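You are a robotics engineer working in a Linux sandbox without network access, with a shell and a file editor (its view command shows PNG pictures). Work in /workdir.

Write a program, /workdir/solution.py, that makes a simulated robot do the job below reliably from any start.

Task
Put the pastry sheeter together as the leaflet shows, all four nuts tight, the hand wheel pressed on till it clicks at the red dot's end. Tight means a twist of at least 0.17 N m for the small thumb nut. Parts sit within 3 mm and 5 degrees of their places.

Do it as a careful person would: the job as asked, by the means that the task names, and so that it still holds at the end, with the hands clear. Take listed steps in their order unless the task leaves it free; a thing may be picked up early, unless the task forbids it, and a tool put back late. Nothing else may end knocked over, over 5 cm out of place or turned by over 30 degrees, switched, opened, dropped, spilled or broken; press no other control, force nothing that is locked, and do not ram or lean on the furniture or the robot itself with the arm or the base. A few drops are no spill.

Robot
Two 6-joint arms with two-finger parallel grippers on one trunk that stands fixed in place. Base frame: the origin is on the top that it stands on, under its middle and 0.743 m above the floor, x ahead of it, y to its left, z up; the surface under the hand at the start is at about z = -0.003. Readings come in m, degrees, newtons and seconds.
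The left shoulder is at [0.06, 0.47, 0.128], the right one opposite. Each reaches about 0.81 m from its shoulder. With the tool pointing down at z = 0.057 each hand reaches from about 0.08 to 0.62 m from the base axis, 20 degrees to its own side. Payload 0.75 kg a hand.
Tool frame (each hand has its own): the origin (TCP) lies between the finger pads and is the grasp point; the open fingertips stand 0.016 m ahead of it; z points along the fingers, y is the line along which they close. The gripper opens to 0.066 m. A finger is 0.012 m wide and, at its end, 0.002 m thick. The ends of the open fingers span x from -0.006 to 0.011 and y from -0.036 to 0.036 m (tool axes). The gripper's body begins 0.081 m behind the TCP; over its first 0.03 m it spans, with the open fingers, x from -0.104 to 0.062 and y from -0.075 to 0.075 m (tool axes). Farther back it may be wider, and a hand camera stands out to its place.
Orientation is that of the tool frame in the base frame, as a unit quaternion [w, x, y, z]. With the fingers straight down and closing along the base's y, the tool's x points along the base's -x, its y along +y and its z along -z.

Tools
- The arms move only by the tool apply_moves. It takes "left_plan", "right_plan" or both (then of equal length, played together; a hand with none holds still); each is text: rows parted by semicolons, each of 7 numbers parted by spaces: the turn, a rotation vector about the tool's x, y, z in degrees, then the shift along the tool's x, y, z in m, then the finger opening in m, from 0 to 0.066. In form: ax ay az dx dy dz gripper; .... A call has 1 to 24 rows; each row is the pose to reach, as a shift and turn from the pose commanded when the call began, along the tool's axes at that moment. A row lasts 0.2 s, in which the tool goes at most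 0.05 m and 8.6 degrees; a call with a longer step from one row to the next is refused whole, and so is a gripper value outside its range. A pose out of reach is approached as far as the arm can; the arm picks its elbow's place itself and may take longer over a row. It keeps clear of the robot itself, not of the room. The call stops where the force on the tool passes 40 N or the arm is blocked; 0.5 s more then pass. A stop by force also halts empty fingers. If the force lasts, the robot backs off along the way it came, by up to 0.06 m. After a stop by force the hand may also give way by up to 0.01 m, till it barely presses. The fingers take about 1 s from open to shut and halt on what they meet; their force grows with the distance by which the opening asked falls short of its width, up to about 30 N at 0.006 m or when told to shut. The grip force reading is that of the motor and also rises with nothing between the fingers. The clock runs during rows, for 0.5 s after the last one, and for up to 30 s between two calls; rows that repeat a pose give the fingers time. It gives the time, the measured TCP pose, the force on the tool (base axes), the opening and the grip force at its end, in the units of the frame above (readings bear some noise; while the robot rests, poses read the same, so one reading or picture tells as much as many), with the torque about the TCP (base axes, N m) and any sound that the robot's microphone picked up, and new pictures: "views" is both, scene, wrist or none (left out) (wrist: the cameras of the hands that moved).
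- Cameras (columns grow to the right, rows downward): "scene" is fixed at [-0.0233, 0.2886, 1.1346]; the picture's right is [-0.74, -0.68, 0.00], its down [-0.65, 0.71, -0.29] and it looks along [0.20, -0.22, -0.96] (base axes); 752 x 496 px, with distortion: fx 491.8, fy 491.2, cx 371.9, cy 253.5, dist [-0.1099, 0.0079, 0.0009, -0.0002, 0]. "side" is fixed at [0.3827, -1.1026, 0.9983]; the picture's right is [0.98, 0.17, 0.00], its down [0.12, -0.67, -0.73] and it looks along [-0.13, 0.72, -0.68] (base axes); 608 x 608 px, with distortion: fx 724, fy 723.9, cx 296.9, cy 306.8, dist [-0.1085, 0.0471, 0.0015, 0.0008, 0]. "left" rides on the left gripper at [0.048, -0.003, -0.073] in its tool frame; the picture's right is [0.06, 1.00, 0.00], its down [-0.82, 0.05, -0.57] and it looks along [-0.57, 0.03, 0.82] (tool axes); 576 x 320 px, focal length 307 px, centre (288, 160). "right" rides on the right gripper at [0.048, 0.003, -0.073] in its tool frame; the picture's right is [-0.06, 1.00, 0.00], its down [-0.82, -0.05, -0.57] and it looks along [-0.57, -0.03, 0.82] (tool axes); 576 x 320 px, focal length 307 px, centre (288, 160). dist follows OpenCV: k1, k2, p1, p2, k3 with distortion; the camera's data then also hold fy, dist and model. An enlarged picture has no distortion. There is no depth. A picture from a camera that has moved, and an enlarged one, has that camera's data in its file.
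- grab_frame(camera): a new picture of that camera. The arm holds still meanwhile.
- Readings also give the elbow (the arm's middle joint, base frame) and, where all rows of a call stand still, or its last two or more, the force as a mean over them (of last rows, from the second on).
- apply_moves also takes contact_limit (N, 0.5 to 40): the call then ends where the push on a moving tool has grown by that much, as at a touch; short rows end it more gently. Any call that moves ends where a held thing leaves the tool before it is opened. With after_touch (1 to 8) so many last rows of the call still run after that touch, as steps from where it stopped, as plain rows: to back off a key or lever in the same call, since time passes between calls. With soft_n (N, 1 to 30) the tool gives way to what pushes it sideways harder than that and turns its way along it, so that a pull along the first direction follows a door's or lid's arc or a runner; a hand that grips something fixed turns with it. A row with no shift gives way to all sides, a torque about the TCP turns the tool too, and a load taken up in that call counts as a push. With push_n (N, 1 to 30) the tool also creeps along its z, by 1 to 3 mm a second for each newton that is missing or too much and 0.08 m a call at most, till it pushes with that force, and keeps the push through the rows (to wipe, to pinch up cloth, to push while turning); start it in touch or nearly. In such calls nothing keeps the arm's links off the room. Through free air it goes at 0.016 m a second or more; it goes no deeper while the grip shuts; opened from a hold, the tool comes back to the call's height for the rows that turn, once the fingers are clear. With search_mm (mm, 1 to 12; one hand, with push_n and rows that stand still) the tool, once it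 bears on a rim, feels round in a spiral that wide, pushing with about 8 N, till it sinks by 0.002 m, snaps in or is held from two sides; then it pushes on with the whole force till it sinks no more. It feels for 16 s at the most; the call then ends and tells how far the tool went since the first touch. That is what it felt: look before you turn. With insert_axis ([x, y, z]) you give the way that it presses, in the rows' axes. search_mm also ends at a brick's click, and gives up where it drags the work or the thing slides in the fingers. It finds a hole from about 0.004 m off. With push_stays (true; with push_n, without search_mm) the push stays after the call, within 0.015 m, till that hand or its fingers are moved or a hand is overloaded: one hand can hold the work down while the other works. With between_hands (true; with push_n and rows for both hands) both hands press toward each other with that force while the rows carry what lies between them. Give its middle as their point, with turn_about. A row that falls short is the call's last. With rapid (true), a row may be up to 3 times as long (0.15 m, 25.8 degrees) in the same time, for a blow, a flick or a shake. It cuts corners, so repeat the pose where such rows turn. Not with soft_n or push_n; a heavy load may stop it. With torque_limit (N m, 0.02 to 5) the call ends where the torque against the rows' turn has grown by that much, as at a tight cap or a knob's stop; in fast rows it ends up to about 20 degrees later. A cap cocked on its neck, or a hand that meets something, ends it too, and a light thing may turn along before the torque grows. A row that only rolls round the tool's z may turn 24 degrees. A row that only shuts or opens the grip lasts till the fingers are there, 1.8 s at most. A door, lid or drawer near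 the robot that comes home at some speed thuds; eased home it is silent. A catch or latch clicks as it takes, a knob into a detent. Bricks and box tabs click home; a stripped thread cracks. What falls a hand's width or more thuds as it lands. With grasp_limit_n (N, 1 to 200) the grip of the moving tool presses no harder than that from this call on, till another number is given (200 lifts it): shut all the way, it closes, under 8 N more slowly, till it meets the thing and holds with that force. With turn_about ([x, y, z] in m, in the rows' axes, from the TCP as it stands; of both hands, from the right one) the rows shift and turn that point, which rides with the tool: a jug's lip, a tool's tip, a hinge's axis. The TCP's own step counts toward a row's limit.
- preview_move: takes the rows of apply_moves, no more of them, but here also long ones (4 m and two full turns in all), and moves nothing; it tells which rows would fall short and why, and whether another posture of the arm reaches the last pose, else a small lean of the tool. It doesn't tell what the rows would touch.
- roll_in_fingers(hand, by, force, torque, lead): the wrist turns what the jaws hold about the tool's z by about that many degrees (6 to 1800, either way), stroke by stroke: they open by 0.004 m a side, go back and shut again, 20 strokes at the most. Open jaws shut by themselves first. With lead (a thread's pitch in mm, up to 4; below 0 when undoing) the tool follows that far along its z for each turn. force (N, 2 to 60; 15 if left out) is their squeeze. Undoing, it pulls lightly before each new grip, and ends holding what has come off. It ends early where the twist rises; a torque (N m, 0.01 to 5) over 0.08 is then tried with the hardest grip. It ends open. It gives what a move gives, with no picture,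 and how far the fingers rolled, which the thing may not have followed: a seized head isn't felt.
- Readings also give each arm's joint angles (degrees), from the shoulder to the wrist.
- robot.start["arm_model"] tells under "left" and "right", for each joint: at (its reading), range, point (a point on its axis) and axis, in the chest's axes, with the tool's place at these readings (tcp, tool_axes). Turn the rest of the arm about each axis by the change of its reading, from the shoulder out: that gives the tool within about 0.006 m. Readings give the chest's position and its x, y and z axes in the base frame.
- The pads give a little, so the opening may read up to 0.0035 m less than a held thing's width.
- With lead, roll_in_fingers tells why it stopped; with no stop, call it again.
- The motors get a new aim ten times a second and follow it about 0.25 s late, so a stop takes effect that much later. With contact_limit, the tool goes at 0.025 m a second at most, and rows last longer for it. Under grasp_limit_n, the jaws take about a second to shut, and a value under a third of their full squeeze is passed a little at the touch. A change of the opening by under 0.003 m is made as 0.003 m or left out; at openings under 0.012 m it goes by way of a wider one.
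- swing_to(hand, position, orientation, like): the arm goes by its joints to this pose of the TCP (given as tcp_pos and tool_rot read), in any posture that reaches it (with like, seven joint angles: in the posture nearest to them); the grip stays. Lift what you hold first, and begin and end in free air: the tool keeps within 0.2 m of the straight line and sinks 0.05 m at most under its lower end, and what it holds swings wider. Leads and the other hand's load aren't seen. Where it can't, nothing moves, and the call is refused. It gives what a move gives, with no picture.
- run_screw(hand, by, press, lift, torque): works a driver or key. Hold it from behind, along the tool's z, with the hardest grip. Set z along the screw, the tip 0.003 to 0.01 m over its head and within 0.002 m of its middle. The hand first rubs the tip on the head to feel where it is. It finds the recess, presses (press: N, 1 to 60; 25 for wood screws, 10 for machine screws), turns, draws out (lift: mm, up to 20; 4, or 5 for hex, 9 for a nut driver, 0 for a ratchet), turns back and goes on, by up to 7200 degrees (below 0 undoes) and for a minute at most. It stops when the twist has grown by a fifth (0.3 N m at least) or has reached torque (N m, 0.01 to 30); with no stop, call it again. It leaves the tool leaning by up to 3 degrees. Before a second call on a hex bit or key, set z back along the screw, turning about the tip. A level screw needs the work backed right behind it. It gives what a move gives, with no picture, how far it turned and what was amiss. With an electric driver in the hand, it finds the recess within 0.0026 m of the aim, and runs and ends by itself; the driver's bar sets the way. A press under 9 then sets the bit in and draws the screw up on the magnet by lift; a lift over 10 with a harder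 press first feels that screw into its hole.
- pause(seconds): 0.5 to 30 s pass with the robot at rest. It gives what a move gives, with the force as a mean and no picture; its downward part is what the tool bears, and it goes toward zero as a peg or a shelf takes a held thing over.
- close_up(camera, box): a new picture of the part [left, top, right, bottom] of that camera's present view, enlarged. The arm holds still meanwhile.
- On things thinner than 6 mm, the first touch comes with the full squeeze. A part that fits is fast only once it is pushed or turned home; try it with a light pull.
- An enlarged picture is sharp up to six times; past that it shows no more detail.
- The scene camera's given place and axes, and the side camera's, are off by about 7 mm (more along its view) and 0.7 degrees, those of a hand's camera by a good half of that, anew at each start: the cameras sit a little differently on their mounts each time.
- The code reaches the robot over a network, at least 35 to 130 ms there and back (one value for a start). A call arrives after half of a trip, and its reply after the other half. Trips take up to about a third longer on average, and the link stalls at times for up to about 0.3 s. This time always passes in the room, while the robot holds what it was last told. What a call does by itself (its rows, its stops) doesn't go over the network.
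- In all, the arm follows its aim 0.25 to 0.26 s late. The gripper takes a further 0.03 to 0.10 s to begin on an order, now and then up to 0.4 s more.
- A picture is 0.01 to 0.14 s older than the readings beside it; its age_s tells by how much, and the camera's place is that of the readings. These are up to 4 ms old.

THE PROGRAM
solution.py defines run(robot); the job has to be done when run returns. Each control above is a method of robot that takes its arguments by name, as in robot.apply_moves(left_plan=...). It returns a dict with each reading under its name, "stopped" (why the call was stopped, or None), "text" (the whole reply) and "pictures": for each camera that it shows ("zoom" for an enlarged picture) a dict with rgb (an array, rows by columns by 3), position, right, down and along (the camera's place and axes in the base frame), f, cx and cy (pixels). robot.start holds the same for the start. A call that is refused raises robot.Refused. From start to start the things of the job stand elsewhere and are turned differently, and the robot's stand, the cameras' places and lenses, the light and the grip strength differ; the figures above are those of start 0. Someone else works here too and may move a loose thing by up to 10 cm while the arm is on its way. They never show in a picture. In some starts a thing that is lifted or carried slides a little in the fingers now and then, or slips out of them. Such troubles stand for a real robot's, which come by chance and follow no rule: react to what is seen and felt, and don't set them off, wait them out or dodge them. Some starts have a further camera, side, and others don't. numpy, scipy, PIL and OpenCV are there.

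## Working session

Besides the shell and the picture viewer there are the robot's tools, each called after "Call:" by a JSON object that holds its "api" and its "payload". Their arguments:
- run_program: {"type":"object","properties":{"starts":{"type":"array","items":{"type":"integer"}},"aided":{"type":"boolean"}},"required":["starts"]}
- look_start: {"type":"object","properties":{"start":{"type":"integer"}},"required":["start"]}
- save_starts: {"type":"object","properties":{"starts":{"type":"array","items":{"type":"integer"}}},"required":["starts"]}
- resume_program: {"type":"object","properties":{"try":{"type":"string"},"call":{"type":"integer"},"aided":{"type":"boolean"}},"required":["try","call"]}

Start 0 reads:
time_s: 0.0
left_tcp_pos: [0.2815, 0.0636, 0.2655]
left_tool_rot: [-0.005, 0.004, 1.0, 0.01]
left_ft_force: [0.8, 0.4, 0.4]
left_moment: [0.03, 0.01, 0.01]
left_gripper_width: 0.066
left_grip_force: 0.1
left_joint angles: [61.4, 25.1, 0.0, 47.2, 0.0, 108.9, 60.9]
left_elbow: [0.1469, 0.3111, 0.3738]
right_tcp_pos: [0.2892, -0.2039, 0.3108]
right_tool_rot: [-0.007, -0.002, 1.0, -0.009]
right_ft_force: [0.1, 0.9, -0.1]
right_moment: [0.03, 0.01, 0.01]
right_gripper_width: 0.066
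right_grip_force: 0.1
right_joint angles: [49.3, 1.6, 0.0, 72.1, 0.0, 107.7, 49.0]
right_elbow: [0.1039, -0.419, 0.4259]
chest position: [0.0002, -0.0, 0.1282]
chest axes: [[1.0, -0.0003, 0.0], [0.0003, 1.0, 0.0], [0.0, 0.0, 1.0]]
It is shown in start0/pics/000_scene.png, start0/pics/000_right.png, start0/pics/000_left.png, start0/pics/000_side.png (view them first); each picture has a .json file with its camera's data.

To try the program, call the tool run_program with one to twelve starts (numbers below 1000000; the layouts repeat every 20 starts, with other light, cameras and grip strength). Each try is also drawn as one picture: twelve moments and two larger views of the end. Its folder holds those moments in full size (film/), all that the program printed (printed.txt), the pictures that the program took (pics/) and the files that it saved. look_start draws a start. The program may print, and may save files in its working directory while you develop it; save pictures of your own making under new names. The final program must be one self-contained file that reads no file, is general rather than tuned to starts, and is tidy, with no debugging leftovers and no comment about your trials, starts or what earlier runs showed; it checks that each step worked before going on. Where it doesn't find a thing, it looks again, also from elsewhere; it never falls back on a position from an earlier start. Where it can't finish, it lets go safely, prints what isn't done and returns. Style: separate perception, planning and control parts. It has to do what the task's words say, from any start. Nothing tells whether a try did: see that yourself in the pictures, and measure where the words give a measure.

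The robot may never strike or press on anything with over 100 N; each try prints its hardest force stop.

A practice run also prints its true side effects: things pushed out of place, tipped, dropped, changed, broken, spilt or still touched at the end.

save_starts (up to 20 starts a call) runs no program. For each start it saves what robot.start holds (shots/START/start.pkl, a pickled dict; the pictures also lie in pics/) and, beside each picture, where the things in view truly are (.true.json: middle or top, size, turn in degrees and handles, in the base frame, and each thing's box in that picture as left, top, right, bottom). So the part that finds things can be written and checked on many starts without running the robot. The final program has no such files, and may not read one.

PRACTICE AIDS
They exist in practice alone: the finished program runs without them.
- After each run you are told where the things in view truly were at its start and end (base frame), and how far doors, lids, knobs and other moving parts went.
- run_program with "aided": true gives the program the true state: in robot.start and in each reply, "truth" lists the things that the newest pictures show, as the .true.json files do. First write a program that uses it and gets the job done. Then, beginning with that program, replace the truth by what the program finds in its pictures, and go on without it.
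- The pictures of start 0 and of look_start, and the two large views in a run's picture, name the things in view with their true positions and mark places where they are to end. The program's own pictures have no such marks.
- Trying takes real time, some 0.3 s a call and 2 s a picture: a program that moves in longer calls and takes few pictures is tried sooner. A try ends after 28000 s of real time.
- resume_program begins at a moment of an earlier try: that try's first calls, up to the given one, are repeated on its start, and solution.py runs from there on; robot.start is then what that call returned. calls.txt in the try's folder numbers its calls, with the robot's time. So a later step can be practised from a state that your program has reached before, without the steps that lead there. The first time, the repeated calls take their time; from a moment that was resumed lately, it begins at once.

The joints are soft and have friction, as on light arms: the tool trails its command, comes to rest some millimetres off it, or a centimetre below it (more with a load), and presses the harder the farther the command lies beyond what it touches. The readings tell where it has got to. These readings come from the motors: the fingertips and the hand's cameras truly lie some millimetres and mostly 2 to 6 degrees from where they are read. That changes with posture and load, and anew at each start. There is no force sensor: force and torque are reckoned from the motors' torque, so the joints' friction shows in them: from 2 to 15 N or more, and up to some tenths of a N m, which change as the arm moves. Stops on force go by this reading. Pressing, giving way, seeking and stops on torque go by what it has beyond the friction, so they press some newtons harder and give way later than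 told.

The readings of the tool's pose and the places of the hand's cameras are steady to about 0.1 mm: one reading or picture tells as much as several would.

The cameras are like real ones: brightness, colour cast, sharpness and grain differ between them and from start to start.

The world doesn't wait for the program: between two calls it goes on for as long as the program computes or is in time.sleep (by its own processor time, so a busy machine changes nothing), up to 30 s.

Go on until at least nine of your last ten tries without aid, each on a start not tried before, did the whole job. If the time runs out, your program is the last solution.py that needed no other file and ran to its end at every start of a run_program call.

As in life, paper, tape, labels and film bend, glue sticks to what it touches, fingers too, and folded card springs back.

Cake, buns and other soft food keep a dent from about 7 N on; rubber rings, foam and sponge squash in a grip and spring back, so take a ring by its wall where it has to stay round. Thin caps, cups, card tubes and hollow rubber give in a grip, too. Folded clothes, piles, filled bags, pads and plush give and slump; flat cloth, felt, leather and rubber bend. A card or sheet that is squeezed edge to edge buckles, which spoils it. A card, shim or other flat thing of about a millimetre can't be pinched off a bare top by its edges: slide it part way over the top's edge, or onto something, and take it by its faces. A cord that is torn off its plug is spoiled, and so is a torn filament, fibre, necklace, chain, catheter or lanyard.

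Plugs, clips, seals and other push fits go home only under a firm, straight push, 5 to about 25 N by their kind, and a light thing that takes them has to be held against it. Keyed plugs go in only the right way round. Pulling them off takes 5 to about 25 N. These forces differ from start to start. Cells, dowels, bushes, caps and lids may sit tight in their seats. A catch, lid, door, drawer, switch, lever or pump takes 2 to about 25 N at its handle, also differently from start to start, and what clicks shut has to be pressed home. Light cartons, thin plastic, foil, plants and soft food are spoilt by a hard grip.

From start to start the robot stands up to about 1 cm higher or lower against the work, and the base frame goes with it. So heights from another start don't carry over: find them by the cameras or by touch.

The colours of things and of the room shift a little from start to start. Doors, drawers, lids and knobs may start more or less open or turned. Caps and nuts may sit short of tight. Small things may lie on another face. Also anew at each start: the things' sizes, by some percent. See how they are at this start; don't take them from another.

```bash
cd /workdir; ls -laR . | head -50; cat start0/pics/*.json; nproc; free -g; python3 -V; pip list 2>/dev/null
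```

```text
.:
total 16
drwxr-xr-x  4 agent agent 4096 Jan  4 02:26 .
drwxr-xr-x 22 root  root  4096 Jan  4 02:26 ..
drwxr-xr-x  2 agent agent 4096 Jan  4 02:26 pics
drwxr-xr-x  3 agent agent 4096 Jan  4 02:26 start0

./pics:
total 8
drwxr-xr-x 2 agent agent 4096 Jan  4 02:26 .
drwxr-xr-x 4 agent agent 4096 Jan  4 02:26 ..

./start0:
total 12
drwxr-xr-x 3 agent agent 4096 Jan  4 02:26 .
drwxr-xr-x 4 agent agent 4096 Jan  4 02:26 ..
drwxr-xr-x 2 agent agent 4096 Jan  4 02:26 pics

./start0/pics:
total 1516
drwxr-xr-x 2 agent agent   4096 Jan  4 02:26 .
drwxr-xr-x 3 agent agent   4096 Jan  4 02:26 ..
-rw-r--r-- 1 agent agent    197 Jan  1  1970 000_left.json
-rw-r--r-- 1 agent agent 296844 Jan  1  1970 000_left.png
-rw-r--r-- 1 agent agent    201 Jan  1  1970 000_right.json
-rw-r--r-- 1 agent agent 239470 Jan  1  1970 000_right.png
-rw-r--r-- 1 agent agent    278 Jan  1  1970 000_scene.json
-rw-r--r-- 1 agent agent 517969 Jan  1  1970 000_scene.png
-rw-r--r-- 1 agent agent    276 Jan  1  1970 000_side.json
-rw-r--r-- 1 agent agent 463155 Jan  1  1970 000_side.png
{"position": [0.2355, 0.0601, 0.3406], "right": [-0.0514, 0.9985, 0.0205], "down": [0.8233, 0.0308, 0.5668], "along": [0.5653, 0.046, -0.8236], "f": 306.6, "cx": 288.0, "cy": 160.0, "age_s": 0.039}{"position": [0.2421, -0.2007, 0.3839], "right": [0.0554, 0.9983, -0.0186], "down": [0.8254, -0.0353, 0.5635], "along": [0.5619, -0.0465, -0.8259], "f": 306.6, "cx": 288.0, "cy": 160.0, "age_s": 0.047}{"position": [-0.0233, 0.2886, 1.1346], "right": [-0.7378, -0.675, 0.0], "down": [-0.6454, 0.7055, -0.2929], "along": [0.1977, -0.2161, -0.9561], "f": 491.8, "cx": 371.9, "cy": 253.5, "fy": 491.2, "dist": [-0.1099, 0.0079, 0.0009, -0.0002, 0], "model": "radial", "age_s": 0.033}{"position": [0.3827, -1.1026, 0.9983], "right":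 [0.9846, 0.1748, 0.0], "down": [0.1191, -0.6711, -0.7317], "along": [-0.1279, 0.7205, -0.6816], "f": 724.0, "cx": 296.9, "cy": 306.8, "fy": 723.9, "dist": [-0.1085, 0.0471, 0.0015, 0.0008, 0], "model": "radial", "age_s": 0.032}2
               total        used        free      shared  buff/cache   available
Mem:               3           0           3           0           0           3
Swap:              0           0           0
Python 3.13.15
```

View /workdir/start0/pics/000_scene.png

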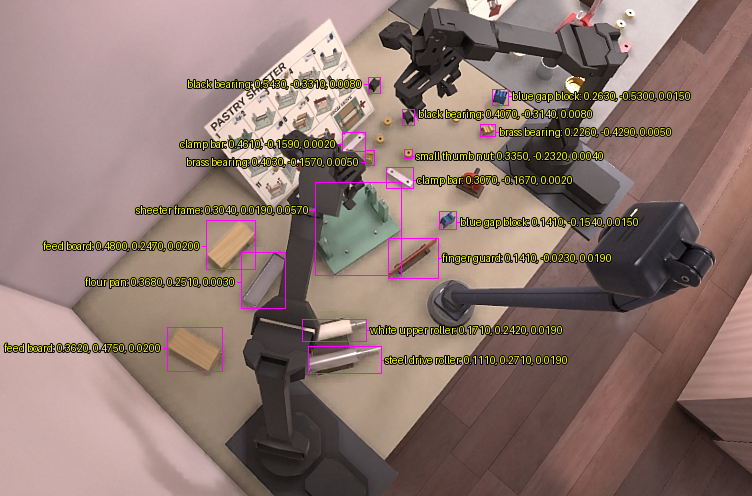

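View /workdir/start0/pics/000_right.png

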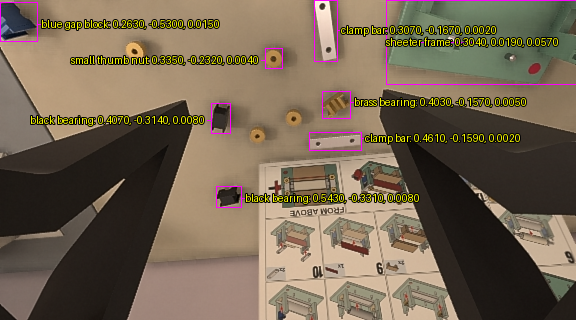

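View /workdir/start0/pics/000_left.png

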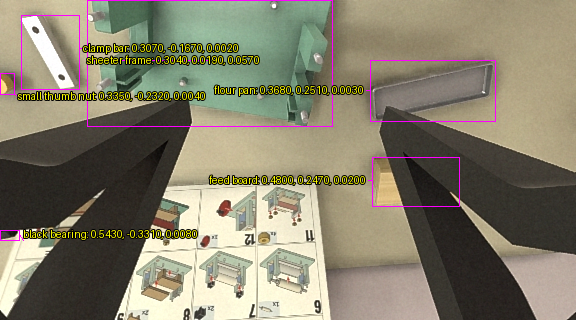

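View /workdir/start0/pics/000_side.png

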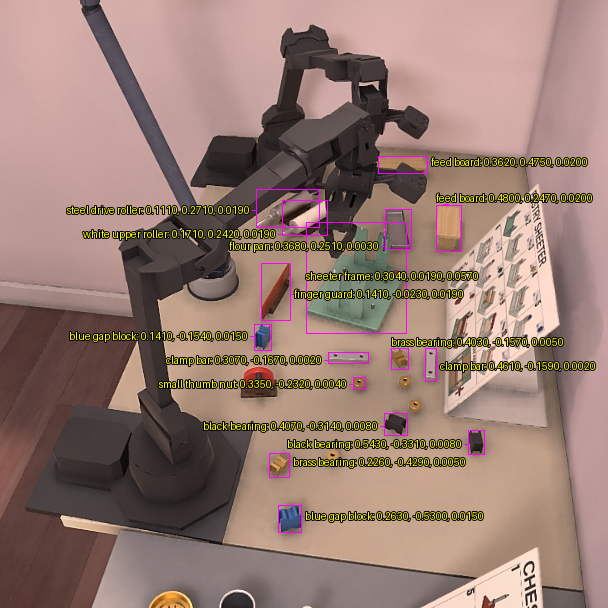

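Call:
{"api": "save_starts", "payload": {"starts": [0,1,2,3,4,5,6,7,8,9,10,11,12,13,14,15,16,17,18,19]}}

```text
shots/0: start.pkl, pics/000_scene.true.json, pics/000_right.true.json, pics/000_left.true.json, pics/000_side.true.json
shots/1: start.pkl, pics/000_scene.true.json, pics/000_right.true.json, pics/000_left.true.json, pics/000_side.true.json
shots/2: start.pkl, pics/000_scene.true.json, pics/000_right.true.json, pics/000_left.true.json, pics/000_side.true.json
shots/3: start.pkl, pics/000_scene.true.json, pics/000_right.true.json, pics/000_left.true.json, pics/000_side.true.json
shots/4: start.pkl, pics/000_scene.true.json, pics/000_right.true.json, pics/000_left.true.json, pics/000_side.true.json
shots/5: start.pkl, pics/000_scene.true.json, pics/000_right.true.json, pics/000_left.true.json, pics/000_side.true.json
shots/6: start.pkl, pics/000_scene.true.json, pics/000_right.true.json, pics/000_left.true.json, pics/000_side.true.json
shots/7: start.pkl, pics/000_scene.true.json, pics/000_right.true.json, pics/000_left.true.json, pics/000_side.true.json
shots/8: start.pkl, pics/000_scene.true.json, pics/000_right.true.json, pics/000_left.true.json, pics/000_side.true.json
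shots/9: start.pkl, pics/000_scene.true.json, pics/000_right.true.json, pics/000_left.true.json, pics/000_side.true.json
shots/10: start.pkl, pics/000_scene.true.json, pics/000_right.true.json, pics/000_left.true.json, pics/000_side.true.json
shots/11: start.pkl, pics/000_scene.true.json, pics/000_right.true.json, pics/000_left.true.json, pics/000_side.true.json
shots/12: start.pkl, pics/000_scene.true.json, pics/000_right.true.json, pics/000_left.true.json, pics/000_side.true.json
shots/13: start.pkl, pics/000_scene.true.json, pics/000_right.true.json, pics/000_left.true.json, pics/000_side.true.json
shots/14: start.pkl, pics/000_scene.true.json, pics/000_right.true.json, pics/000_left.true.json, pics/000_side.true.json
shots/15: start.pkl, pics/000_scene.true.json, pics/000_right.true.json, pics/000_left.true.json, pics/000_side.true.json
shots/16: start.pkl, pics/000_scene.true.json, pics/000_right.true.json, pics/000_left.true.json, pics/000_side.true.json
shots/17: start.pkl, pics/000_scene.true.json, pics/000_right.true.json, pics/000_left.true.json, pics/000_side.true.json
shots/18: start.pkl, pics/000_scene.true.json, pics/000_right.true.json, pics/000_left.true.json, pics/000_side.true.json
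shots/19: start.pkl, pics/000_scene.true.json, pics/000_right.true.json, pics/000_left.true.json, pics/000_side.true.json
```

```bash
cd /workdir; ls shots/0 shots/0/pics; cat shots/0/pics/000_scene.true.json; echo; python3 -c "
import pickle
d=pickle.load(open('shots/0/start.pkl','rb'))
for k,v in d.items():
    if k=='pictures':
        for c,p in v.items(): print(c,{a:(b if a!='rgb' else b.shape) for a,b in p.items()})
    else: print(k,':',v)
"
```

```text
shots/0:
pics
start.pkl

shots/0/pics:
000_left.json
000_left.png
000_left.true.json
000_right.json
000_right.png
000_right.true.json
000_scene.json
000_scene.png
000_scene.true.json
000_side.json
000_side.png
000_side.true.json
{"time_s": 0.0, "things": [{"name": "sheeter frame", "centre": [0.304, 0.019, 0.057], "size": [0.197, 0.15, 0.121], "yaw": 77.0, "tilt": 0, "foot_top_z": [-0.003, 0.118], "box": [315, 182, 401, 275]}, {"name": "flour pan", "centre": [0.368, 0.251, 0.003], "size": [0.139, 0.043, 0.012], "yaw": 101.0, "tilt": 0, "foot_top_z": [-0.003, 0.009], "box": [241, 252, 285, 308]}, {"name": "brass bearing", "centre": [0.403, -0.157, 0.005], "size": [0.018, 0.032, 0.017], "yaw": -148.0, "tilt": 0, "foot_top_z": [-0.003, 0.014], "box": [365, 150, 374, 165]}, {"name": "brass bearing", "centre": [0.226, -0.429, 0.005], "size": [0.018, 0.032, 0.017], "yaw": -28.0, "tilt": 0, "foot_top_z": [-0.003, 0.014], "box": [480, 124, 495, 136]}, {"name": "blue gap block", "centre": [0.141, -0.154, 0.015], "size": [0.018, 0.032, 0.036], "yaw": 168.0, "tilt": 0, "foot_top_z": [-0.003, 0.033], "box": [439, 211, 456, 229]}, {"name": "blue gap block", "centre": [0.263, -0.53, 0.015], "size": [0.018, 0.032, 0.036], "yaw": 116.0, "tilt": 0, "foot_top_z": [-0.003, 0.033], "box": [492, 89, 508, 105]}, {"name": "black bearing",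 "centre": [0.543, -0.331, 0.008], "size": [0.018, 0.032, 0.023], "yaw": 10.0, "tilt": 0, "foot_top_z": [-0.003, 0.02], "box": [368, 77, 380, 93]}, {"name": "black bearing", "centre": [0.407, -0.314, 0.008], "size": [0.018, 0.032, 0.023], "yaw": 71.0, "tilt": 0, "foot_top_z": [-0.003, 0.02], "box": [402, 109, 414, 125]}, {"name": "steel drive roller", "centre": [0.111, 0.271, 0.019], "size": [0.034, 0.034, 0.202], "yaw": -34.0, "tilt": 90, "foot_top_z": [0.001, 0.037], "box": [308, 346, 381, 373]}, {"name": "white upper roller", "centre": [0.171, 0.242, 0.019], "size": [0.034, 0.034, 0.184], "yaw": 146.0, "tilt": 90, "foot_top_z": [0.001, 0.037], "box": [302, 319, 366, 341]}, {"name": "clamp bar", "centre": [0.307, -0.167, 0.002], "size": [0.017, 0.073, 0.009], "yaw": -83.0, "tilt": 0, "foot_top_z": [-0.003, 0.006], "box": [386, 167, 413, 188]}, {"name": "feed board", "centre": [0.48, 0.247, 0.02], "size": [0.112, 0.052, 0.047], "yaw": 91.0, "tilt": 0, "foot_top_z": [-0.003, 0.044], "box": [206, 220, 255, 269]}, {"name": "clamp bar", "centre": [0.461, -0.159, 0.002], "size": [0.017, 0.073, 0.009], "yaw": -179.0, "tilt": 0, "foot_top_z": [-0.003, 0.006], "box": [342, 132, 365, 151]}, {"name": "feed board", "centre": [0.362, 0.475, 0.02], "size": [0.112, 0.052, 0.047], "yaw": -165.0, "tilt": 0, "foot_top_z": [-0.003, 0.044], "box": [167, 327, 222, 371]}, {"name": "finger guard", "centre": [0.141, -0.023, 0.019], "size": [0.146, 0.004, 0.033], "yaw": -101.0, "tilt": 0, "foot_top_z": [0.002, 0.035], "box": [388, 238, 438, 278]}, {"name": "small thumb nut", "centre": [0.335, -0.232, 0.004], "size": [0.022, 0.022, 0.015], "yaw": -125.0, "tilt": 0, "foot_top_z": [-0.003, 0.012], "box": [404, 149, 412, 158]}]}
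stopped : None
text : time_s: 0.0
left_tcp_pos: [0.2815, 0.0636, 0.2655]
left_tool_rot: [-0.005, 0.004, 1.0, 0.01]
left_ft_force: [0.8, 0.4, 0.4]
left_moment: [0.03, 0.01, 0.01]
left_gripper_width: 0.066
left_grip_force: 0.1
left_joint angles: [61.4, 25.1, 0.0, 47.2, 0.0, 108.9, 60.9]
left_elbow: [0.1469, 0.3111, 0.3738]
right_tcp_pos: [0.2892, -0.2039, 0.3108]
right_tool_rot: [-0.007, -0.002, 1.0, -0.009]
right_ft_force: [0.1, 0.9, -0.1]
right_moment: [0.03, 0.01, 0.01]
right_gripper_width: 0.066
right_grip_force: 0.1
right_joint angles: [49.3, 1.6, 0.0, 72.1, 0.0, 107.7, 49.0]
right_elbow: [0.1039, -0.419, 0.4259]
chest position: [0.0002, -0.0, 0.1282]
chest axes: [[1.0, -0.0003, 0.0], [0.0003, 1.0, 0.0], [0.0, 0.0, 1.0]]
time_s : 0.0
left_tcp_pos : [0.2815, 0.0636, 0.2655]
left_tool_rot : [-0.005, 0.004, 1.0, 0.01]
left_ft_force : [0.8, 0.4, 0.4]
left_moment : [0.03, 0.01, 0.01]
left_gripper_width : 0.066
left_grip_force : 0.1
left_joint angles : [61.4, 25.1, 0.0, 47.2, 0.0, 108.9, 60.9]
left_elbow : [0.1469, 0.3111, 0.3738]
right_tcp_pos : [0.2892, -0.2039, 0.3108]
right_tool_rot : [-0.007, -0.002, 1.0, -0.009]
right_ft_force : [0.1, 0.9, -0.1]
right_moment : [0.03, 0.01, 0.01]
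right_gripper_width : 0.066
right_grip_force : 0.1
right_joint angles : [49.3, 1.6, 0.0, 72.1, 0.0, 107.7, 49.0]
right_elbow : [0.1039, -0.419, 0.4259]
chest position : [0.0002, -0.0, 0.1282]
chest axes : [[1.0, -0.0003, 0.0], [0.0003, 1.0, 0.0], [0.0, 0.0, 1.0]]
scene {'position': array([-0.0233,  0.2886,  1.1346]), 'right': array([-0.7378, -0.675 ,  0.    ]), 'down': array([-0.6454,  0.7055, -0.2929]), 'along': array([ 0.1977, -0.2161, -0.9561]), 'f': 491.8, 'cx': 371.9, 'cy': 253.5, 'fy': 491.2, 'dist': array([-0.1099,  0.0079,  0.0009, -0.0002,  0.    ]), 'model': 'radial', 'age_s': 0.033, 'rgb': (496, 752, 3)}
right {'position': array([ 0.2421, -0.2007,  0.3839]), 'right': array([ 0.0554,  0.9983, -0.0186]), 'down': array([ 0.8254, -0.0353,  0.5635]), 'along': array([ 0.5619, -0.0465, -0.8259]), 'f': 306.6, 'cx': 288.0, 'cy': 160.0, 'age_s': 0.047, 'rgb': (320, 576, 3)}
left {'position': array([0.2355, 0.0601, 0.3406]), 'right': array([-0.0514,  0.9985,  0.0205]), 'down': array([0.8233, 0.0308, 0.5668]), 'along': array([ 0.5653,  0.046 , -0.8236]), 'f': 306.6, 'cx': 288.0, 'cy': 160.0, 'age_s': 0.039, 'rgb': (320, 576, 3)}
side {'position': array([ 0.3827, -1.1026,  0.9983]), 'right': array([0.9846, 0.1748, 0.    ]), 'down': array([ 0.1191, -0.6711, -0.7317]), 'along': array([-0.1279,  0.7205, -0.6816]), 'f': 724.0, 'cx': 296.9, 'cy': 306.8, 'fy': 723.9, 'dist': array([-0.1085,  0.0471,  0.0015,  0.0008,  0.    ]), 'model': 'radial', 'age_s': 0.032, 'rgb': (608, 608, 3)}
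arm_model : {'left': {'at': [61.41, 25.15, 0.0, 47.23, 0.04, 108.91, 60.93], 'range': [[-175.0, 175.0], [-104.0, 70.0], [0.0, 0.0], [2.0, 178.0], [-175.0, 175.0], [-105.0, 126.0], [-175.0, 175.0]], 'point': [[0.06, 0.47, -0.048], [0.06, 0.47, 0.0], [0.06, 0.47, 0.0], [0.1468, 0.3107, 0.2463], [0.238, 0.1433, 0.3068], [0.2836, 0.0596, 0.3371], [0.2824, 0.0617, 0.2324]], 'axis': [[0.0, 0.0, -1.0], [0.8781, 0.4785, 0.0], [0.0, 0.0, 0.0], [0.8781, 0.4785, 0.0], [-0.456, 0.8369, -0.3027], [0.8782, 0.4783, -0.0006], [0.0113, -0.0195, 0.9997]], 'slides': [False, False, False, False, False, False, False], 'tcp': [0.2814, 0.0635, 0.1374], 'tool_axes': [[-0.9999, 0.0077, 0.0107], [0.0079, 0.9998, 0.0194], [-0.0105, 0.0195, -0.9998]]}, 'right': {'at': [49.28, 1.61, 0.0, 72.08, 0.0, 107.67, 48.96], 'range': [[-175.0, 175.0], [-104.0, 70.0], [0.0, 0.0], [2.0, 178.0], [-175.0, 175.0], [-105.0, 126.0], [-175.0, 175.0]], 'point': [[0.06, -0.47, -0.048], [0.06, -0.47, 0.0], [0.06, -0.47, 0.0], [0.1044, -0.4185, 0.2982], [0.2296, -0.273, 0.3544], [0.2922, -0.2003, 0.3825], [0.2906, -0.2022, 0.2778]], 'axis': [[0.0, 0.0, 1.0], [-0.7579, 0.6524, 0.0], [0.0, 0.0, 0.0], [-0.7579, 0.6524, 0.0], [0.6262, 0.7274, 0.2808], [-0.7579, 0.6524, 0.0], [-0.0155, -0.018, -0.9997]], 'slides': [False, False, False, False, False, False, False], 'tcp': [0.2892, -0.2039, 0.1828], 'tool_axes': [[-0.9999, -0.0046, 0.0148], [-0.0049, 0.9998, -0.0179], [-0.0147, -0.018, -0.9997]]}}
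```

```bash
cd /workdir; cat > solution.py <<'EOF'
import numpy as np, pickle
from PIL import Image
def run(robot):
    print([m for m in dir(robot) if not m.startswith('_')])
    def save(r,name):
        for c,p in r['pictures'].items():
            Image.fromarray(p['rgb']).save(f'{name}_{c}.png')
            print(name,c,{a:(b if a!='rgb' else b.shape) for a,b in p.items()})
    r=robot.close_up(camera='right',box=[250,140,480,320]); save(r,'a'); print(r.keys()); print(r['text'])
    r=robot.swing_to(hand='left',position=[0.25,0.55,0.30],orientation=[0,0,1,0]); print(r['text'])
    r=robot.swing_to(hand='right',position=[0.38,-0.08,0.28],orientation=[0,0,1,0]); print(r['text'])
    r=robot.grab_frame(camera='right'); save(r,'b'); print(r.get('truth'))
    for i,(x,y) in enumerate([(100,0),(280,0),(100,100),(280,100)]):
        r=robot.close_up(camera='right',box=[x,y,x+200,y+120]); save(r,f'c{i}')
    r=robot.swing_to(hand='right',position=[0.1,-0.25,0.3],orientation=[0,0,1,0]); print(r['text'])
    r=robot.grab_frame(camera='scene'); save(r,'d')
    r=robot.close_up(camera='scene',box=[195,10,385,215]); save(r,'e')
    r=robot.close_up(camera='scene',box=[300,170,420,290]); save(r,'f')
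    r=robot.close_up(camera='side',box=[290,215,420,345]); save(r,'g')
EOF
```

```text
(no output)
```

Call:
{"api": "run_program", "payload": {"starts": [0], "aided": true}}

```text
start 0: the program crashed; ended at 3 s after 3 calls; force stops 0; side effects: none; picture: runs/002_start0/film.png
truly, at the start (base frame, m): sheeter frame middle [0.304, 0.019, 0.057], turned 77.0 degrees; flour pan middle [0.368, 0.251, 0.003], turned 101.0 degrees; brass bearing middle [0.403, -0.157, 0.005], turned -148.0 degrees; brass bearing middle [0.226, -0.429, 0.005], turned -28.0 degrees; blue gap block middle [0.141, -0.154, 0.015], turned 168.0 degrees; blue gap block middle [0.263, -0.53, 0.015], turned 116.0 degrees; black bearing middle [0.543, -0.331, 0.008], turned 10.0 degrees; black bearing middle [0.407, -0.314, 0.008], turned 71.0 degrees; steel drive roller middle [0.111, 0.271, 0.019], turned -34.0 degrees; white upper roller middle [0.171, 0.242, 0.019], turned 146.0 degrees; clamp bar middle [0.307, -0.167, 0.002], turned -83.0 degrees; feed board middle [0.48, 0.247, 0.02], turned 91.0 degrees; clamp bar middle [0.461, -0.159, 0.002], turned -179.0 degrees; feed board middle [0.362, 0.475, 0.02], turned -165.0 degrees; finger guard middle [0.141, -0.023, 0.019], turned -101.0 degrees; small thumb nut middle [0.335, -0.232, 0.004], turned -125.0 degrees
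truly, at the end (base frame, m): sheeter frame middle [0.304, 0.019, 0.057], turned 77.0 degrees; flour pan middle [0.368, 0.251, 0.003], turned 101.0 degrees; brass bearing middle [0.403, -0.157, 0.005], turned -148.0 degrees; brass bearing middle [0.226, -0.429, 0.005], turned -28.0 degrees; blue gap block middle [0.141, -0.154, 0.015], turned 168.0 degrees; blue gap block middle [0.263, -0.53, 0.015], turned 116.0 degrees; black bearing middle [0.543, -0.331, 0.008], turned 10.0 degrees; black bearing middle [0.407, -0.314, 0.008], turned 71.0 degrees; steel drive roller middle [0.111, 0.271, 0.019], turned -34.0 degrees; white upper roller middle [0.171, 0.242, 0.019], turned 146.0 degrees; clamp bar middle [0.307, -0.167, 0.002], turned -83.0 degrees; feed board middle [0.48, 0.247, 0.02], turned 91.0 degrees; clamp bar middle [0.461, -0.159, 0.002], turned -179.0 degrees; feed board middle [0.362, 0.475, 0.02], turned -165.0 degrees; finger guard middle [0.141, -0.023, 0.019], turned -101.0 degrees; small thumb nut middle [0.335, -0.232, 0.004], turned -125.0 degrees
['Refused', 'start']
a zoom {'position': array([ 0.2421, -0.2006,  0.3839]), 'right': array([ 0.0551,  0.9983, -0.0186]), 'down': array([ 0.8254, -0.0351,  0.5635]), 'along': array([ 0.5619, -0.0464, -0.8259]), 'f': 545.0, 'cx': 151.1, 'cy': 35.6, 'age_s': 0.027, 'rgb': (320, 576, 3)}
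dict_keys(['stopped', 'text', '1.78 times; it has an f, cx and cy of its own', 'truth', 'pictures'])
1.78 times; it has an f, cx and cy of its own
time_s: 2.6
left_tcp_pos: [0.2518, 0.55, 0.297]
left_tool_rot: [-0.009, -0.001, 1.0, -0.004]
left_ft_force: [1.9, 0.3, 1.1]
left_moment: [-0.01, 0.04, 0.08]
left_gripper_width: 0.066
left_grip_force: 0.1
left_joint angles: [-22.5, -26.3, 0.0, 102.1, 0.0, 105.2, -22.4]
left_elbow: [-0.0131, 0.44, 0.4229]
right_tcp_pos: [0.2894, -0.204, 0.3108]
right_tool_rot: [-0.007, -0.003, 1.0, -0.01]
right_ft_force: [-0.2, -0.4, 0.2]
right_moment: [0.03, -0.03, 0.03]
right_gripper_width: 0.066
right_grip_force: 0.1
right_joint angles: [49.3, 1.6, 0.0, 72.1, -0.1, 107.7, 49.0]
right_elbow: [0.104, -0.4179, 0.4258]
chest position: [0.0002, -0.0, 0.1282]
chest axes: [[1.0, 0.0, 0.0], [0.0, 1.0, 0.0], [0.0, 0.0, 1.0]]
Traceback (most recent call last):
  File "solution.py", line 11, in run
    r=robot.swing_to(hand='right',position=[0.38,-0.08,0.28],orientation=[0,0,1,0]); print(r['text'])
Refused: it found no way there; nothing moved
```

```bash
cd /workdir; ls runs/002_start0 runs/002_start0/*; cat runs/002_start0/calls.txt; cat > solution.py <<'EOF'
import numpy as np, pickle
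from PIL import Image
def run(robot):
    def save(r,name):
        for c,p in r['pictures'].items():
            Image.fromarray(p['rgb']).save(f'{name}_{c}.png')
    r=robot.swing_to(hand='left',position=[0.25,0.55,0.30],orientation=[0,0,1,0])
    r=robot.swing_to(hand='right',position=[0.35,-0.08,0.27],orientation=[0,0,1,0])
    r=robot.grab_frame(camera='right'); save(r,'b'); print(r.get('truth'))
    r=robot.swing_to(hand='right',position=[0.2,-0.65,0.3],orientation=[0,0,1,0]); print(r['text'])
    r=robot.grab_frame(camera='scene'); save(r,'d')
    r=robot.close_up(camera='scene',box=[195,10,385,215]); save(r,'e')
    r=robot.close_up(camera='scene',box=[300,170,420,290]); save(r,'f')
    r=robot.close_up(camera='side',box=[290,215,420,345]); save(r,'g')
    k=0
    for y in (20,80,140):
        for x in (200,270):
            r=robot.close_up(camera='scene',box=[x,y,x+125,y+82]); save(r,f'l{k}'); k+=1
EOF
```

```text
runs/002_start0/a_zoom.png
runs/002_start0/calls.txt
runs/002_start0/film.png
runs/002_start0/printed.txt
runs/002_start0/solution.py

runs/002_start0:
a_zoom.png
calls.txt
film
film.png
pics
printed.txt
solution.py

runs/002_start0/film:
00_0s.png
01_0s.png
02_0s.png
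03_0s.png
04_0s.png
05_0s.png
06_3s.png
07_3s.png
08_3s.png
09_3s.png
10_3s.png
11_3s.png

runs/002_start0/pics:
000_left.json
000_left.png
000_right.json
000_right.png
000_scene.json
000_scene.png
000_side.json
000_side.png
001_zoom.json
001_zoom.png
1 0.1 s close_up
2 2.6 s swing_to
```

Call:
{"api": "run_program", "payload": {"starts": [0], "aided": true}}

```text
start 0: the program ran to its end; ended at 9 s after 14 calls; force stops 0; side effects: none; picture: runs/003_start0/film.png
truly, at the start (base frame, m): sheeter frame middle [0.304, 0.019, 0.057], turned 77.0 degrees; flour pan middle [0.368, 0.251, 0.003], turned 101.0 degrees; brass bearing middle [0.403, -0.157, 0.005], turned -148.0 degrees; brass bearing middle [0.226, -0.429, 0.005], turned -28.0 degrees; blue gap block middle [0.141, -0.154, 0.015], turned 168.0 degrees; blue gap block middle [0.263, -0.53, 0.015], turned 116.0 degrees; black bearing middle [0.543, -0.331, 0.008], turned 10.0 degrees; black bearing middle [0.407, -0.314, 0.008], turned 71.0 degrees; steel drive roller middle [0.111, 0.271, 0.019], turned -34.0 degrees; white upper roller middle [0.171, 0.242, 0.019], turned 146.0 degrees; clamp bar middle [0.307, -0.167, 0.002], turned -83.0 degrees; feed board middle [0.48, 0.247, 0.02], turned 91.0 degrees; clamp bar middle [0.461, -0.159, 0.002], turned -179.0 degrees; feed board middle [0.362, 0.475, 0.02], turned -165.0 degrees; finger guard middle [0.141, -0.023, 0.019], turned -101.0 degrees; small thumb nut middle [0.335, -0.232, 0.004], turned -125.0 degrees
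truly, at the end (base frame, m): sheeter frame middle [0.304, 0.019, 0.057], turned 77.0 degrees; flour pan middle [0.368, 0.251, 0.003], turned 101.0 degrees; brass bearing middle [0.403, -0.157, 0.005], turned -148.0 degrees; brass bearing middle [0.226, -0.429, 0.005], turned -28.0 degrees; blue gap block middle [0.141, -0.154, 0.015], turned 168.0 degrees; blue gap block middle [0.263, -0.53, 0.015], turned 116.0 degrees; black bearing middle [0.543, -0.331, 0.008], turned 10.0 degrees; black bearing middle [0.407, -0.314, 0.008], turned 71.0 degrees; steel drive roller middle [0.111, 0.271, 0.019], turned -34.0 degrees; white upper roller middle [0.171, 0.242, 0.019], turned 146.0 degrees; clamp bar middle [0.307, -0.167, 0.002], turned -83.0 degrees; feed board middle [0.48, 0.247, 0.02], turned 91.0 degrees; clamp bar middle [0.461, -0.159, 0.002], turned -179.0 degrees; feed board middle [0.362, 0.475, 0.02], turned -165.0 degrees; finger guard middle [0.141, -0.023, 0.019], turned -101.0 degrees; small thumb nut middle [0.335, -0.232, 0.004], turned -125.0 degrees
z': [-0.003, 0.014]}, {'name': 'blue gap block', 'centre': [0.141, -0.154, 0.015], 'size': [0.018, 0.032, 0.036], 'yaw': 168.0, 'tilt': 0, 'foot_top_z': [-0.003, 0.033]}, {'name': 'blue gap block', 'centre': [0.263, -0.53, 0.015], 'size': [0.018, 0.032, 0.036], 'yaw': 116.0, 'tilt': 0, 'foot_top_z': [-0.003, 0.033]}, {'name': 'black bearing', 'centre': [0.543, -0.331, 0.008], 'size': [0.018, 0.032, 0.023], 'yaw': 10.0, 'tilt': 0, 'foot_top_z': [-0.003, 0.02]}, {'name': 'black bearing', 'centre': [0.407, -0.314, 0.008], 'size': [0.018, 0.032, 0.023], 'yaw': 71.0, 'tilt': 0, 'foot_top_z': [-0.003, 0.02]}, {'name': 'steel drive roller', 'centre': [0.111, 0.271, 0.019], 'size': [0.034, 0.034, 0.202], 'yaw':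 -34.0, 'tilt': 90, 'foot_top_z': [0.001, 0.037]}, {'name': 'white upper roller', 'centre': [0.171, 0.242, 0.019], 'size': [0.034, 0.034, 0.184], 'yaw': 146.0, 'tilt': 90, 'foot_top_z': [0.001, 0.037]}, {'name': 'clamp bar', 'centre': [0.307, -0.167, 0.002], 'size': [0.017, 0.073, 0.009], 'yaw': -83.0, 'tilt': 0, 'foot_top_z': [-0.003, 0.006]}, {'name': 'feed board', 'centre': [0.48, 0.247, 0.02], 'size': [0.112, 0.052, 0.047], 'yaw': 91.0, 'tilt': 0, 'foot_top_z': [-0.003, 0.044]}, {'name': 'clamp bar', 'centre': [0.461, -0.159, 0.002], 'size': [0.017, 0.073, 0.009], 'yaw': -179.0, 'tilt': 0, 'foot_top_z': [-0.003, 0.006]}, {'name': 'feed board', 'centre': [0.362, 0.475, 0.02], 'size': [0.112, 0.052, 0.047], 'yaw': -165.0, 'tilt': 0, 'foot_top_z': [-0.003, 0.044]}, {'name': 'finger guard', 'centre': [0.141, -0.023, 0.019], 'size': [0.146, 0.004, 0.033], 'yaw': -101.0, 'tilt': 0, 'foot_top_z': [0.002, 0.035]}, {'name': 'small thumb nut', 'centre': [0.335, -0.232, 0.004], 'size': [0.022, 0.022, 0.015], 'yaw': -125.0, 'tilt': 0, 'foot_top_z': [-0.003, 0.012]}]
time_s: 6.9
left_tcp_pos: [0.252, 0.55, 0.297]
left_tool_rot: [-0.006, -0.001, 1.0, -0.002]
left_ft_force: [2.6, 0.2, 1.3]
left_moment: [-0.04, 0.02, 0.06]
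left_gripper_width: 0.066
left_grip_force: 0.1
left_joint angles: [-22.5, -26.4, 0.0, 102.3, -0.1, 104.9, -22.5]
left_elbow: [-0.0141, 0.439, 0.4229]
right_tcp_pos: [0.2023, -0.6504, 0.2971]
right_tool_rot: [-0.005, 0.0, 1.0, 0.007]
right_ft_force: [1.4, -2.4, 2.3]
right_moment: [0.01, -0.02, -0.04]
right_gripper_width: 0.066
right_grip_force: 0.0
right_joint angles: [-51.8, -22.3, 0.0, 99.0, 0.0, 104.3, -51.8]
right_elbow: [0.0241, -0.4241, 0.4279]
chest position: [0.0002, -0.0, 0.1282]
chest axes: [[1.0, 0.0, 0.0], [0.0, 1.0, 0.0], [0.0, 0.0, 1.0]]
```

View /workdir/runs/003_start0/e_zoom.png

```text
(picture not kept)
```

View /workdir/runs/003_start0/f_zoom.png

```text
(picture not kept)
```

View /workdir/runs/003_start0/g_zoom.png

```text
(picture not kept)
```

View /workdir/runs/003_start0/b_right.png

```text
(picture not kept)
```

```bash
cd /workdir; mkdir -p dev; cat > dev/layouts.py <<'EOF'
import json, pickle, numpy as np
for s in range(20):
    d=pickle.load(open(f'shots/{s}/start.pkl','rb'))
    th={}
    for c in d['pictures']:
        for t in json.load(open(f'shots/{s}/pics/000_{c}.true.json'))['things']:
            th[(t['name'],tuple(t['centre']))]=t
    print('START',s,list(d['pictures']),d['left_tcp_pos'],d['right_tcp_pos'],d['chest position'],d['pictures']['scene']['position'],d['pictures']['scene']['f'],d['pictures']['scene']['rgb'].shape,d['pictures']['left']['f'])
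    for k in sorted(th):
        t=th[k]; print('   ',t['name'],t['centre'],t['size'],t['yaw'],t['tilt'],t['foot_top_z'])
EOF
python3 dev/layouts.py > dev/layouts.txt; grep START dev/layouts.txt; grep frame dev/layouts.txt; grep -v START dev/layouts.txt | sed 's/\[.*//' | sort | uniq -c
```

```text
START 0 ['scene', 'right', 'left', 'side'] [0.2815, 0.0636, 0.2655] [0.2892, -0.2039, 0.3108] [0.0002, -0.0, 0.1282] [-0.0233  0.2886  1.1346] 491.8 (496, 752, 3) 306.6
START 1 ['scene', 'right', 'left', 'side'] [0.2826, 0.059, 0.2659] [0.2578, -0.1295, 0.2934] [0.0001, 0.0, 0.1279] [-0.1161 -0.3893  1.4362] 619.2 (496, 752, 3) 306.6
START 2 ['scene', 'right', 'left', 'side'] [0.2797, 0.0697, 0.2637] [0.3423, -0.2405, 0.2653] [0.0002, -0.0001, 0.1281] [-0.2611 -0.0952  1.1251] 544.7 (496, 752, 3) 306.6
START 3 ['scene', 'right', 'left', 'side'] [0.344, 0.0772, 0.2182] [0.3052, -0.1761, 0.2558] [0.0, 0.0, 0.1281] [ 0.5052 -0.3063  1.4716] 531.4 (496, 752, 3) 306.6
START 4 ['scene', 'right', 'left', 'side'] [0.2791, 0.0737, 0.2676] [0.2802, -0.2157, 0.3161] [-0.0, 0.0001, 0.1279] [-0.0063  0.1945  1.1714] 491.4 (496, 752, 3) 306.6
START 5 ['scene', 'right', 'left', 'side'] [0.2812, 0.0644, 0.267] [0.3019, -0.1828, 0.2678] [-0.0001, -0.0002, 0.128] [-0.0474 -0.0021  1.1882] 594.0 (496, 752, 3) 306.6
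START 6 ['scene', 'right', 'left', 'side'] [0.2767, 0.081, 0.2715] [0.3247, -0.1371, 0.272] [0.0001, -0.0002, 0.1281] [-0.089   0.003   0.6448] 403.0 (496, 752, 3) 306.6
START 7 ['scene', 'right', 'left', 'side'] [0.3321, 0.1219, 0.2671] [0.324, -0.1374, 0.2671] [-0.0, -0.0001, 0.1281] [-0.0407 -0.2007  1.1346] 579.6 (496, 752, 3) 306.6
START 8 ['scene', 'right', 'left', 'side'] [0.2999, 0.4697, 0.3237] [0.2932, -0.2987, 0.3367] [-0.0001, 0.0, 0.128] [0.3322 0.1824 1.2129] 463.2 (496, 752, 3) 306.6
START 9 ['scene', 'right', 'left', 'side'] [0.2867, 0.0184, 0.2166] [0.2936, -0.1963, 0.2855] [-0.0, 0.0, 0.1281] [-0.0071  0.1365  1.0926] 490.6 (496, 752, 3) 306.6
START 10 ['scene', 'right', 'left', 'side'] [0.3944, 0.4702, 0.2014] [0.2675, -0.232, 0.3191] [-0.0001, -0.0, 0.1279] [-0.1447  0.3123  1.4393] 619.2 (496, 752, 3) 306.6
START 11 ['scene', 'right', 'left', 'side'] [0.2856, 0.0382, 0.2601] [0.3524, -0.3123, 0.298] [0.0001, -0.0002, 0.128] [-0.0435 -0.3016  1.0797] 493.1 (496, 752, 3) 306.6
START 12 ['scene', 'right', 'left', 'side'] [0.2868, 0.0292, 0.2643] [0.3026, -0.2898, 0.313] [-0.0, 0.0, 0.1279] [0.1533 0.0064 1.2277] 479.6 (496, 752, 3) 306.6
START 13 ['scene', 'right', 'left', 'side'] [0.3485, 0.0507, 0.225] [0.2775, -0.2195, 0.3024] [0.0001, 0.0001, 0.1279] [ 0.0336 -0.0172  1.1544] 491.9 (496, 752, 3) 306.6
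START 14 ['scene', 'right', 'left', 'side'] [0.3411, 0.0913, 0.2636] [0.2892, -0.2041, 0.2968] [0.0001, -0.0001, 0.1279] [ 0.6079 -0.0233  1.5041] 619.2 (496, 752, 3) 306.6
START 15 ['scene', 'right', 'left', 'side'] [0.3001, 0.4696, 0.3238] [0.2989, -0.2937, 0.3097] [-0.0001, -0.0001, 0.128] [0.2362 0.0734 1.203 ] 449.7 (496, 752, 3) 306.6
START 16 ['scene', 'right', 'left', 'side'] [0.3955, 0.4678, 0.2633] [0.31, -0.3515, 0.2697] [-0.0001, 0.0, 0.1282] [-0.041   0.0199  1.1812] 533.1 (496, 752, 3) 306.6
START 17 ['scene', 'right', 'left', 'side'] [0.333, 0.1175, 0.2701] [0.308, -0.1724, 0.2919] [0.0, 0.0001, 0.1279] [-0.0267 -0.1428  1.1462] 511.5 (496, 752, 3) 306.6
START 18 ['scene', 'right', 'left', 'side'] [0.3263, 0.136, 0.27] [0.318, -0.1513, 0.2704] [0.0001, 0.0, 0.1279] [-0.0796 -0.0267  1.0697] 600.3 (496, 752, 3) 306.6
START 19 ['scene', 'right', 'left', 'side'] [0.3, 0.4689, 0.3236] [0.269, -0.2309, 0.333] [0.0, -0.0001, 0.128] [0.2695 0.2001 1.2383] 496.1 (496, 752, 3) 306.6
    sheeter frame [0.304, 0.019, 0.057] [0.197, 0.15, 0.121] 77.0 0 [-0.003, 0.118]
    sheeter frame [0.367, 0.045, 0.055] [0.211, 0.161, 0.129] -95.0 0 [-0.01, 0.12]
    sheeter frame [0.231, 0.03, 0.057] [0.196, 0.149, 0.12] -90.0 0 [-0.003, 0.117]
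    sheeter frame [0.384, 0.044, 0.063] [0.227, 0.173, 0.139] 167.0 0 [-0.007, 0.132]
    sheeter frame [0.358, 0.022, 0.056] [0.209, 0.159, 0.128] 84.0 0 [-0.008, 0.12]
    sheeter frame [0.295, 0.031, 0.06] [0.196, 0.149, 0.12] -101.0 0 [0.0, 0.12]
    sheeter frame [0.335, 0.066, 0.062] [0.203, 0.154, 0.124] -13.0 0 [0.0, 0.124]
    sheeter frame [0.292, 0.017, 0.055] [0.209, 0.159, 0.128] -92.0 0 [-0.009, 0.119]
    sheeter frame [0.371, -0.029, 0.063] [0.217, 0.165, 0.133] -13.0 0 [-0.004, 0.129]
    sheeter frame [0.359, -0.01, 0.061] [0.227, 0.173, 0.14] 7.0 0 [-0.009, 0.131]
    sheeter frame [0.331, -0.027, 0.069] [0.227, 0.173, 0.14] -93.0 0 [-0.001, 0.139]
    sheeter frame [0.336, -0.028, 0.052] [0.2, 0.152, 0.123] 171.0 0 [-0.01, 0.113]
    sheeter frame [0.372, 0.032, 0.057] [0.196, 0.149, 0.12] -90.0 0 [-0.003, 0.117]
    sheeter frame [0.338, -0.029, 0.069] [0.226, 0.172, 0.139] 9.0 0 [0.0, 0.139]
    sheeter frame [0.372, 0.023, 0.054] [0.205, 0.156, 0.126] -7.0 0 [-0.009, 0.116]
    sheeter frame [0.318, -0.037, 0.06] [0.213, 0.162, 0.131] 87.0 0 [-0.006, 0.125]
    sheeter frame [0.334, 0.002, 0.057] [0.207, 0.158, 0.127] -91.0 0 [-0.006, 0.121]
    sheeter frame [0.391, 0.054, 0.059] [0.209, 0.159, 0.128] -78.0 0 [-0.005, 0.124]
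    sheeter frame [0.36, 0.089, 0.059] [0.207, 0.158, 0.127] 90.0 0 [-0.005, 0.123]
    sheeter frame [0.355, -0.035, 0.06] [0.197, 0.15, 0.121] -5.0 0 [0.0, 0.121]
     40     black bearing 
     40     blue gap block 
     40     brass bearing 
     40     clamp bar 
     40     feed board 
     20     finger guard 
     20     flour pan 
     20     sheeter frame 
     20     small thumb nut 
     20     steel drive roller 
     20     white upper roller 
```

```bash
cd /workdir; python3 -c "
from PIL import Image
import pickle
for k in range(5):
    W=Image.new('RGB',(752*2,496*2))
    for i in range(4):
        d=pickle.load(open(f'shots/{k*4+i}/start.pkl','rb'))
        W.paste(Image.fromarray(d['pictures']['scene']['rgb']),((i%2)*752,(i//2)*496))
    W.save(f'dev/sc{k}.png')
"
```

```text
(no output)
```

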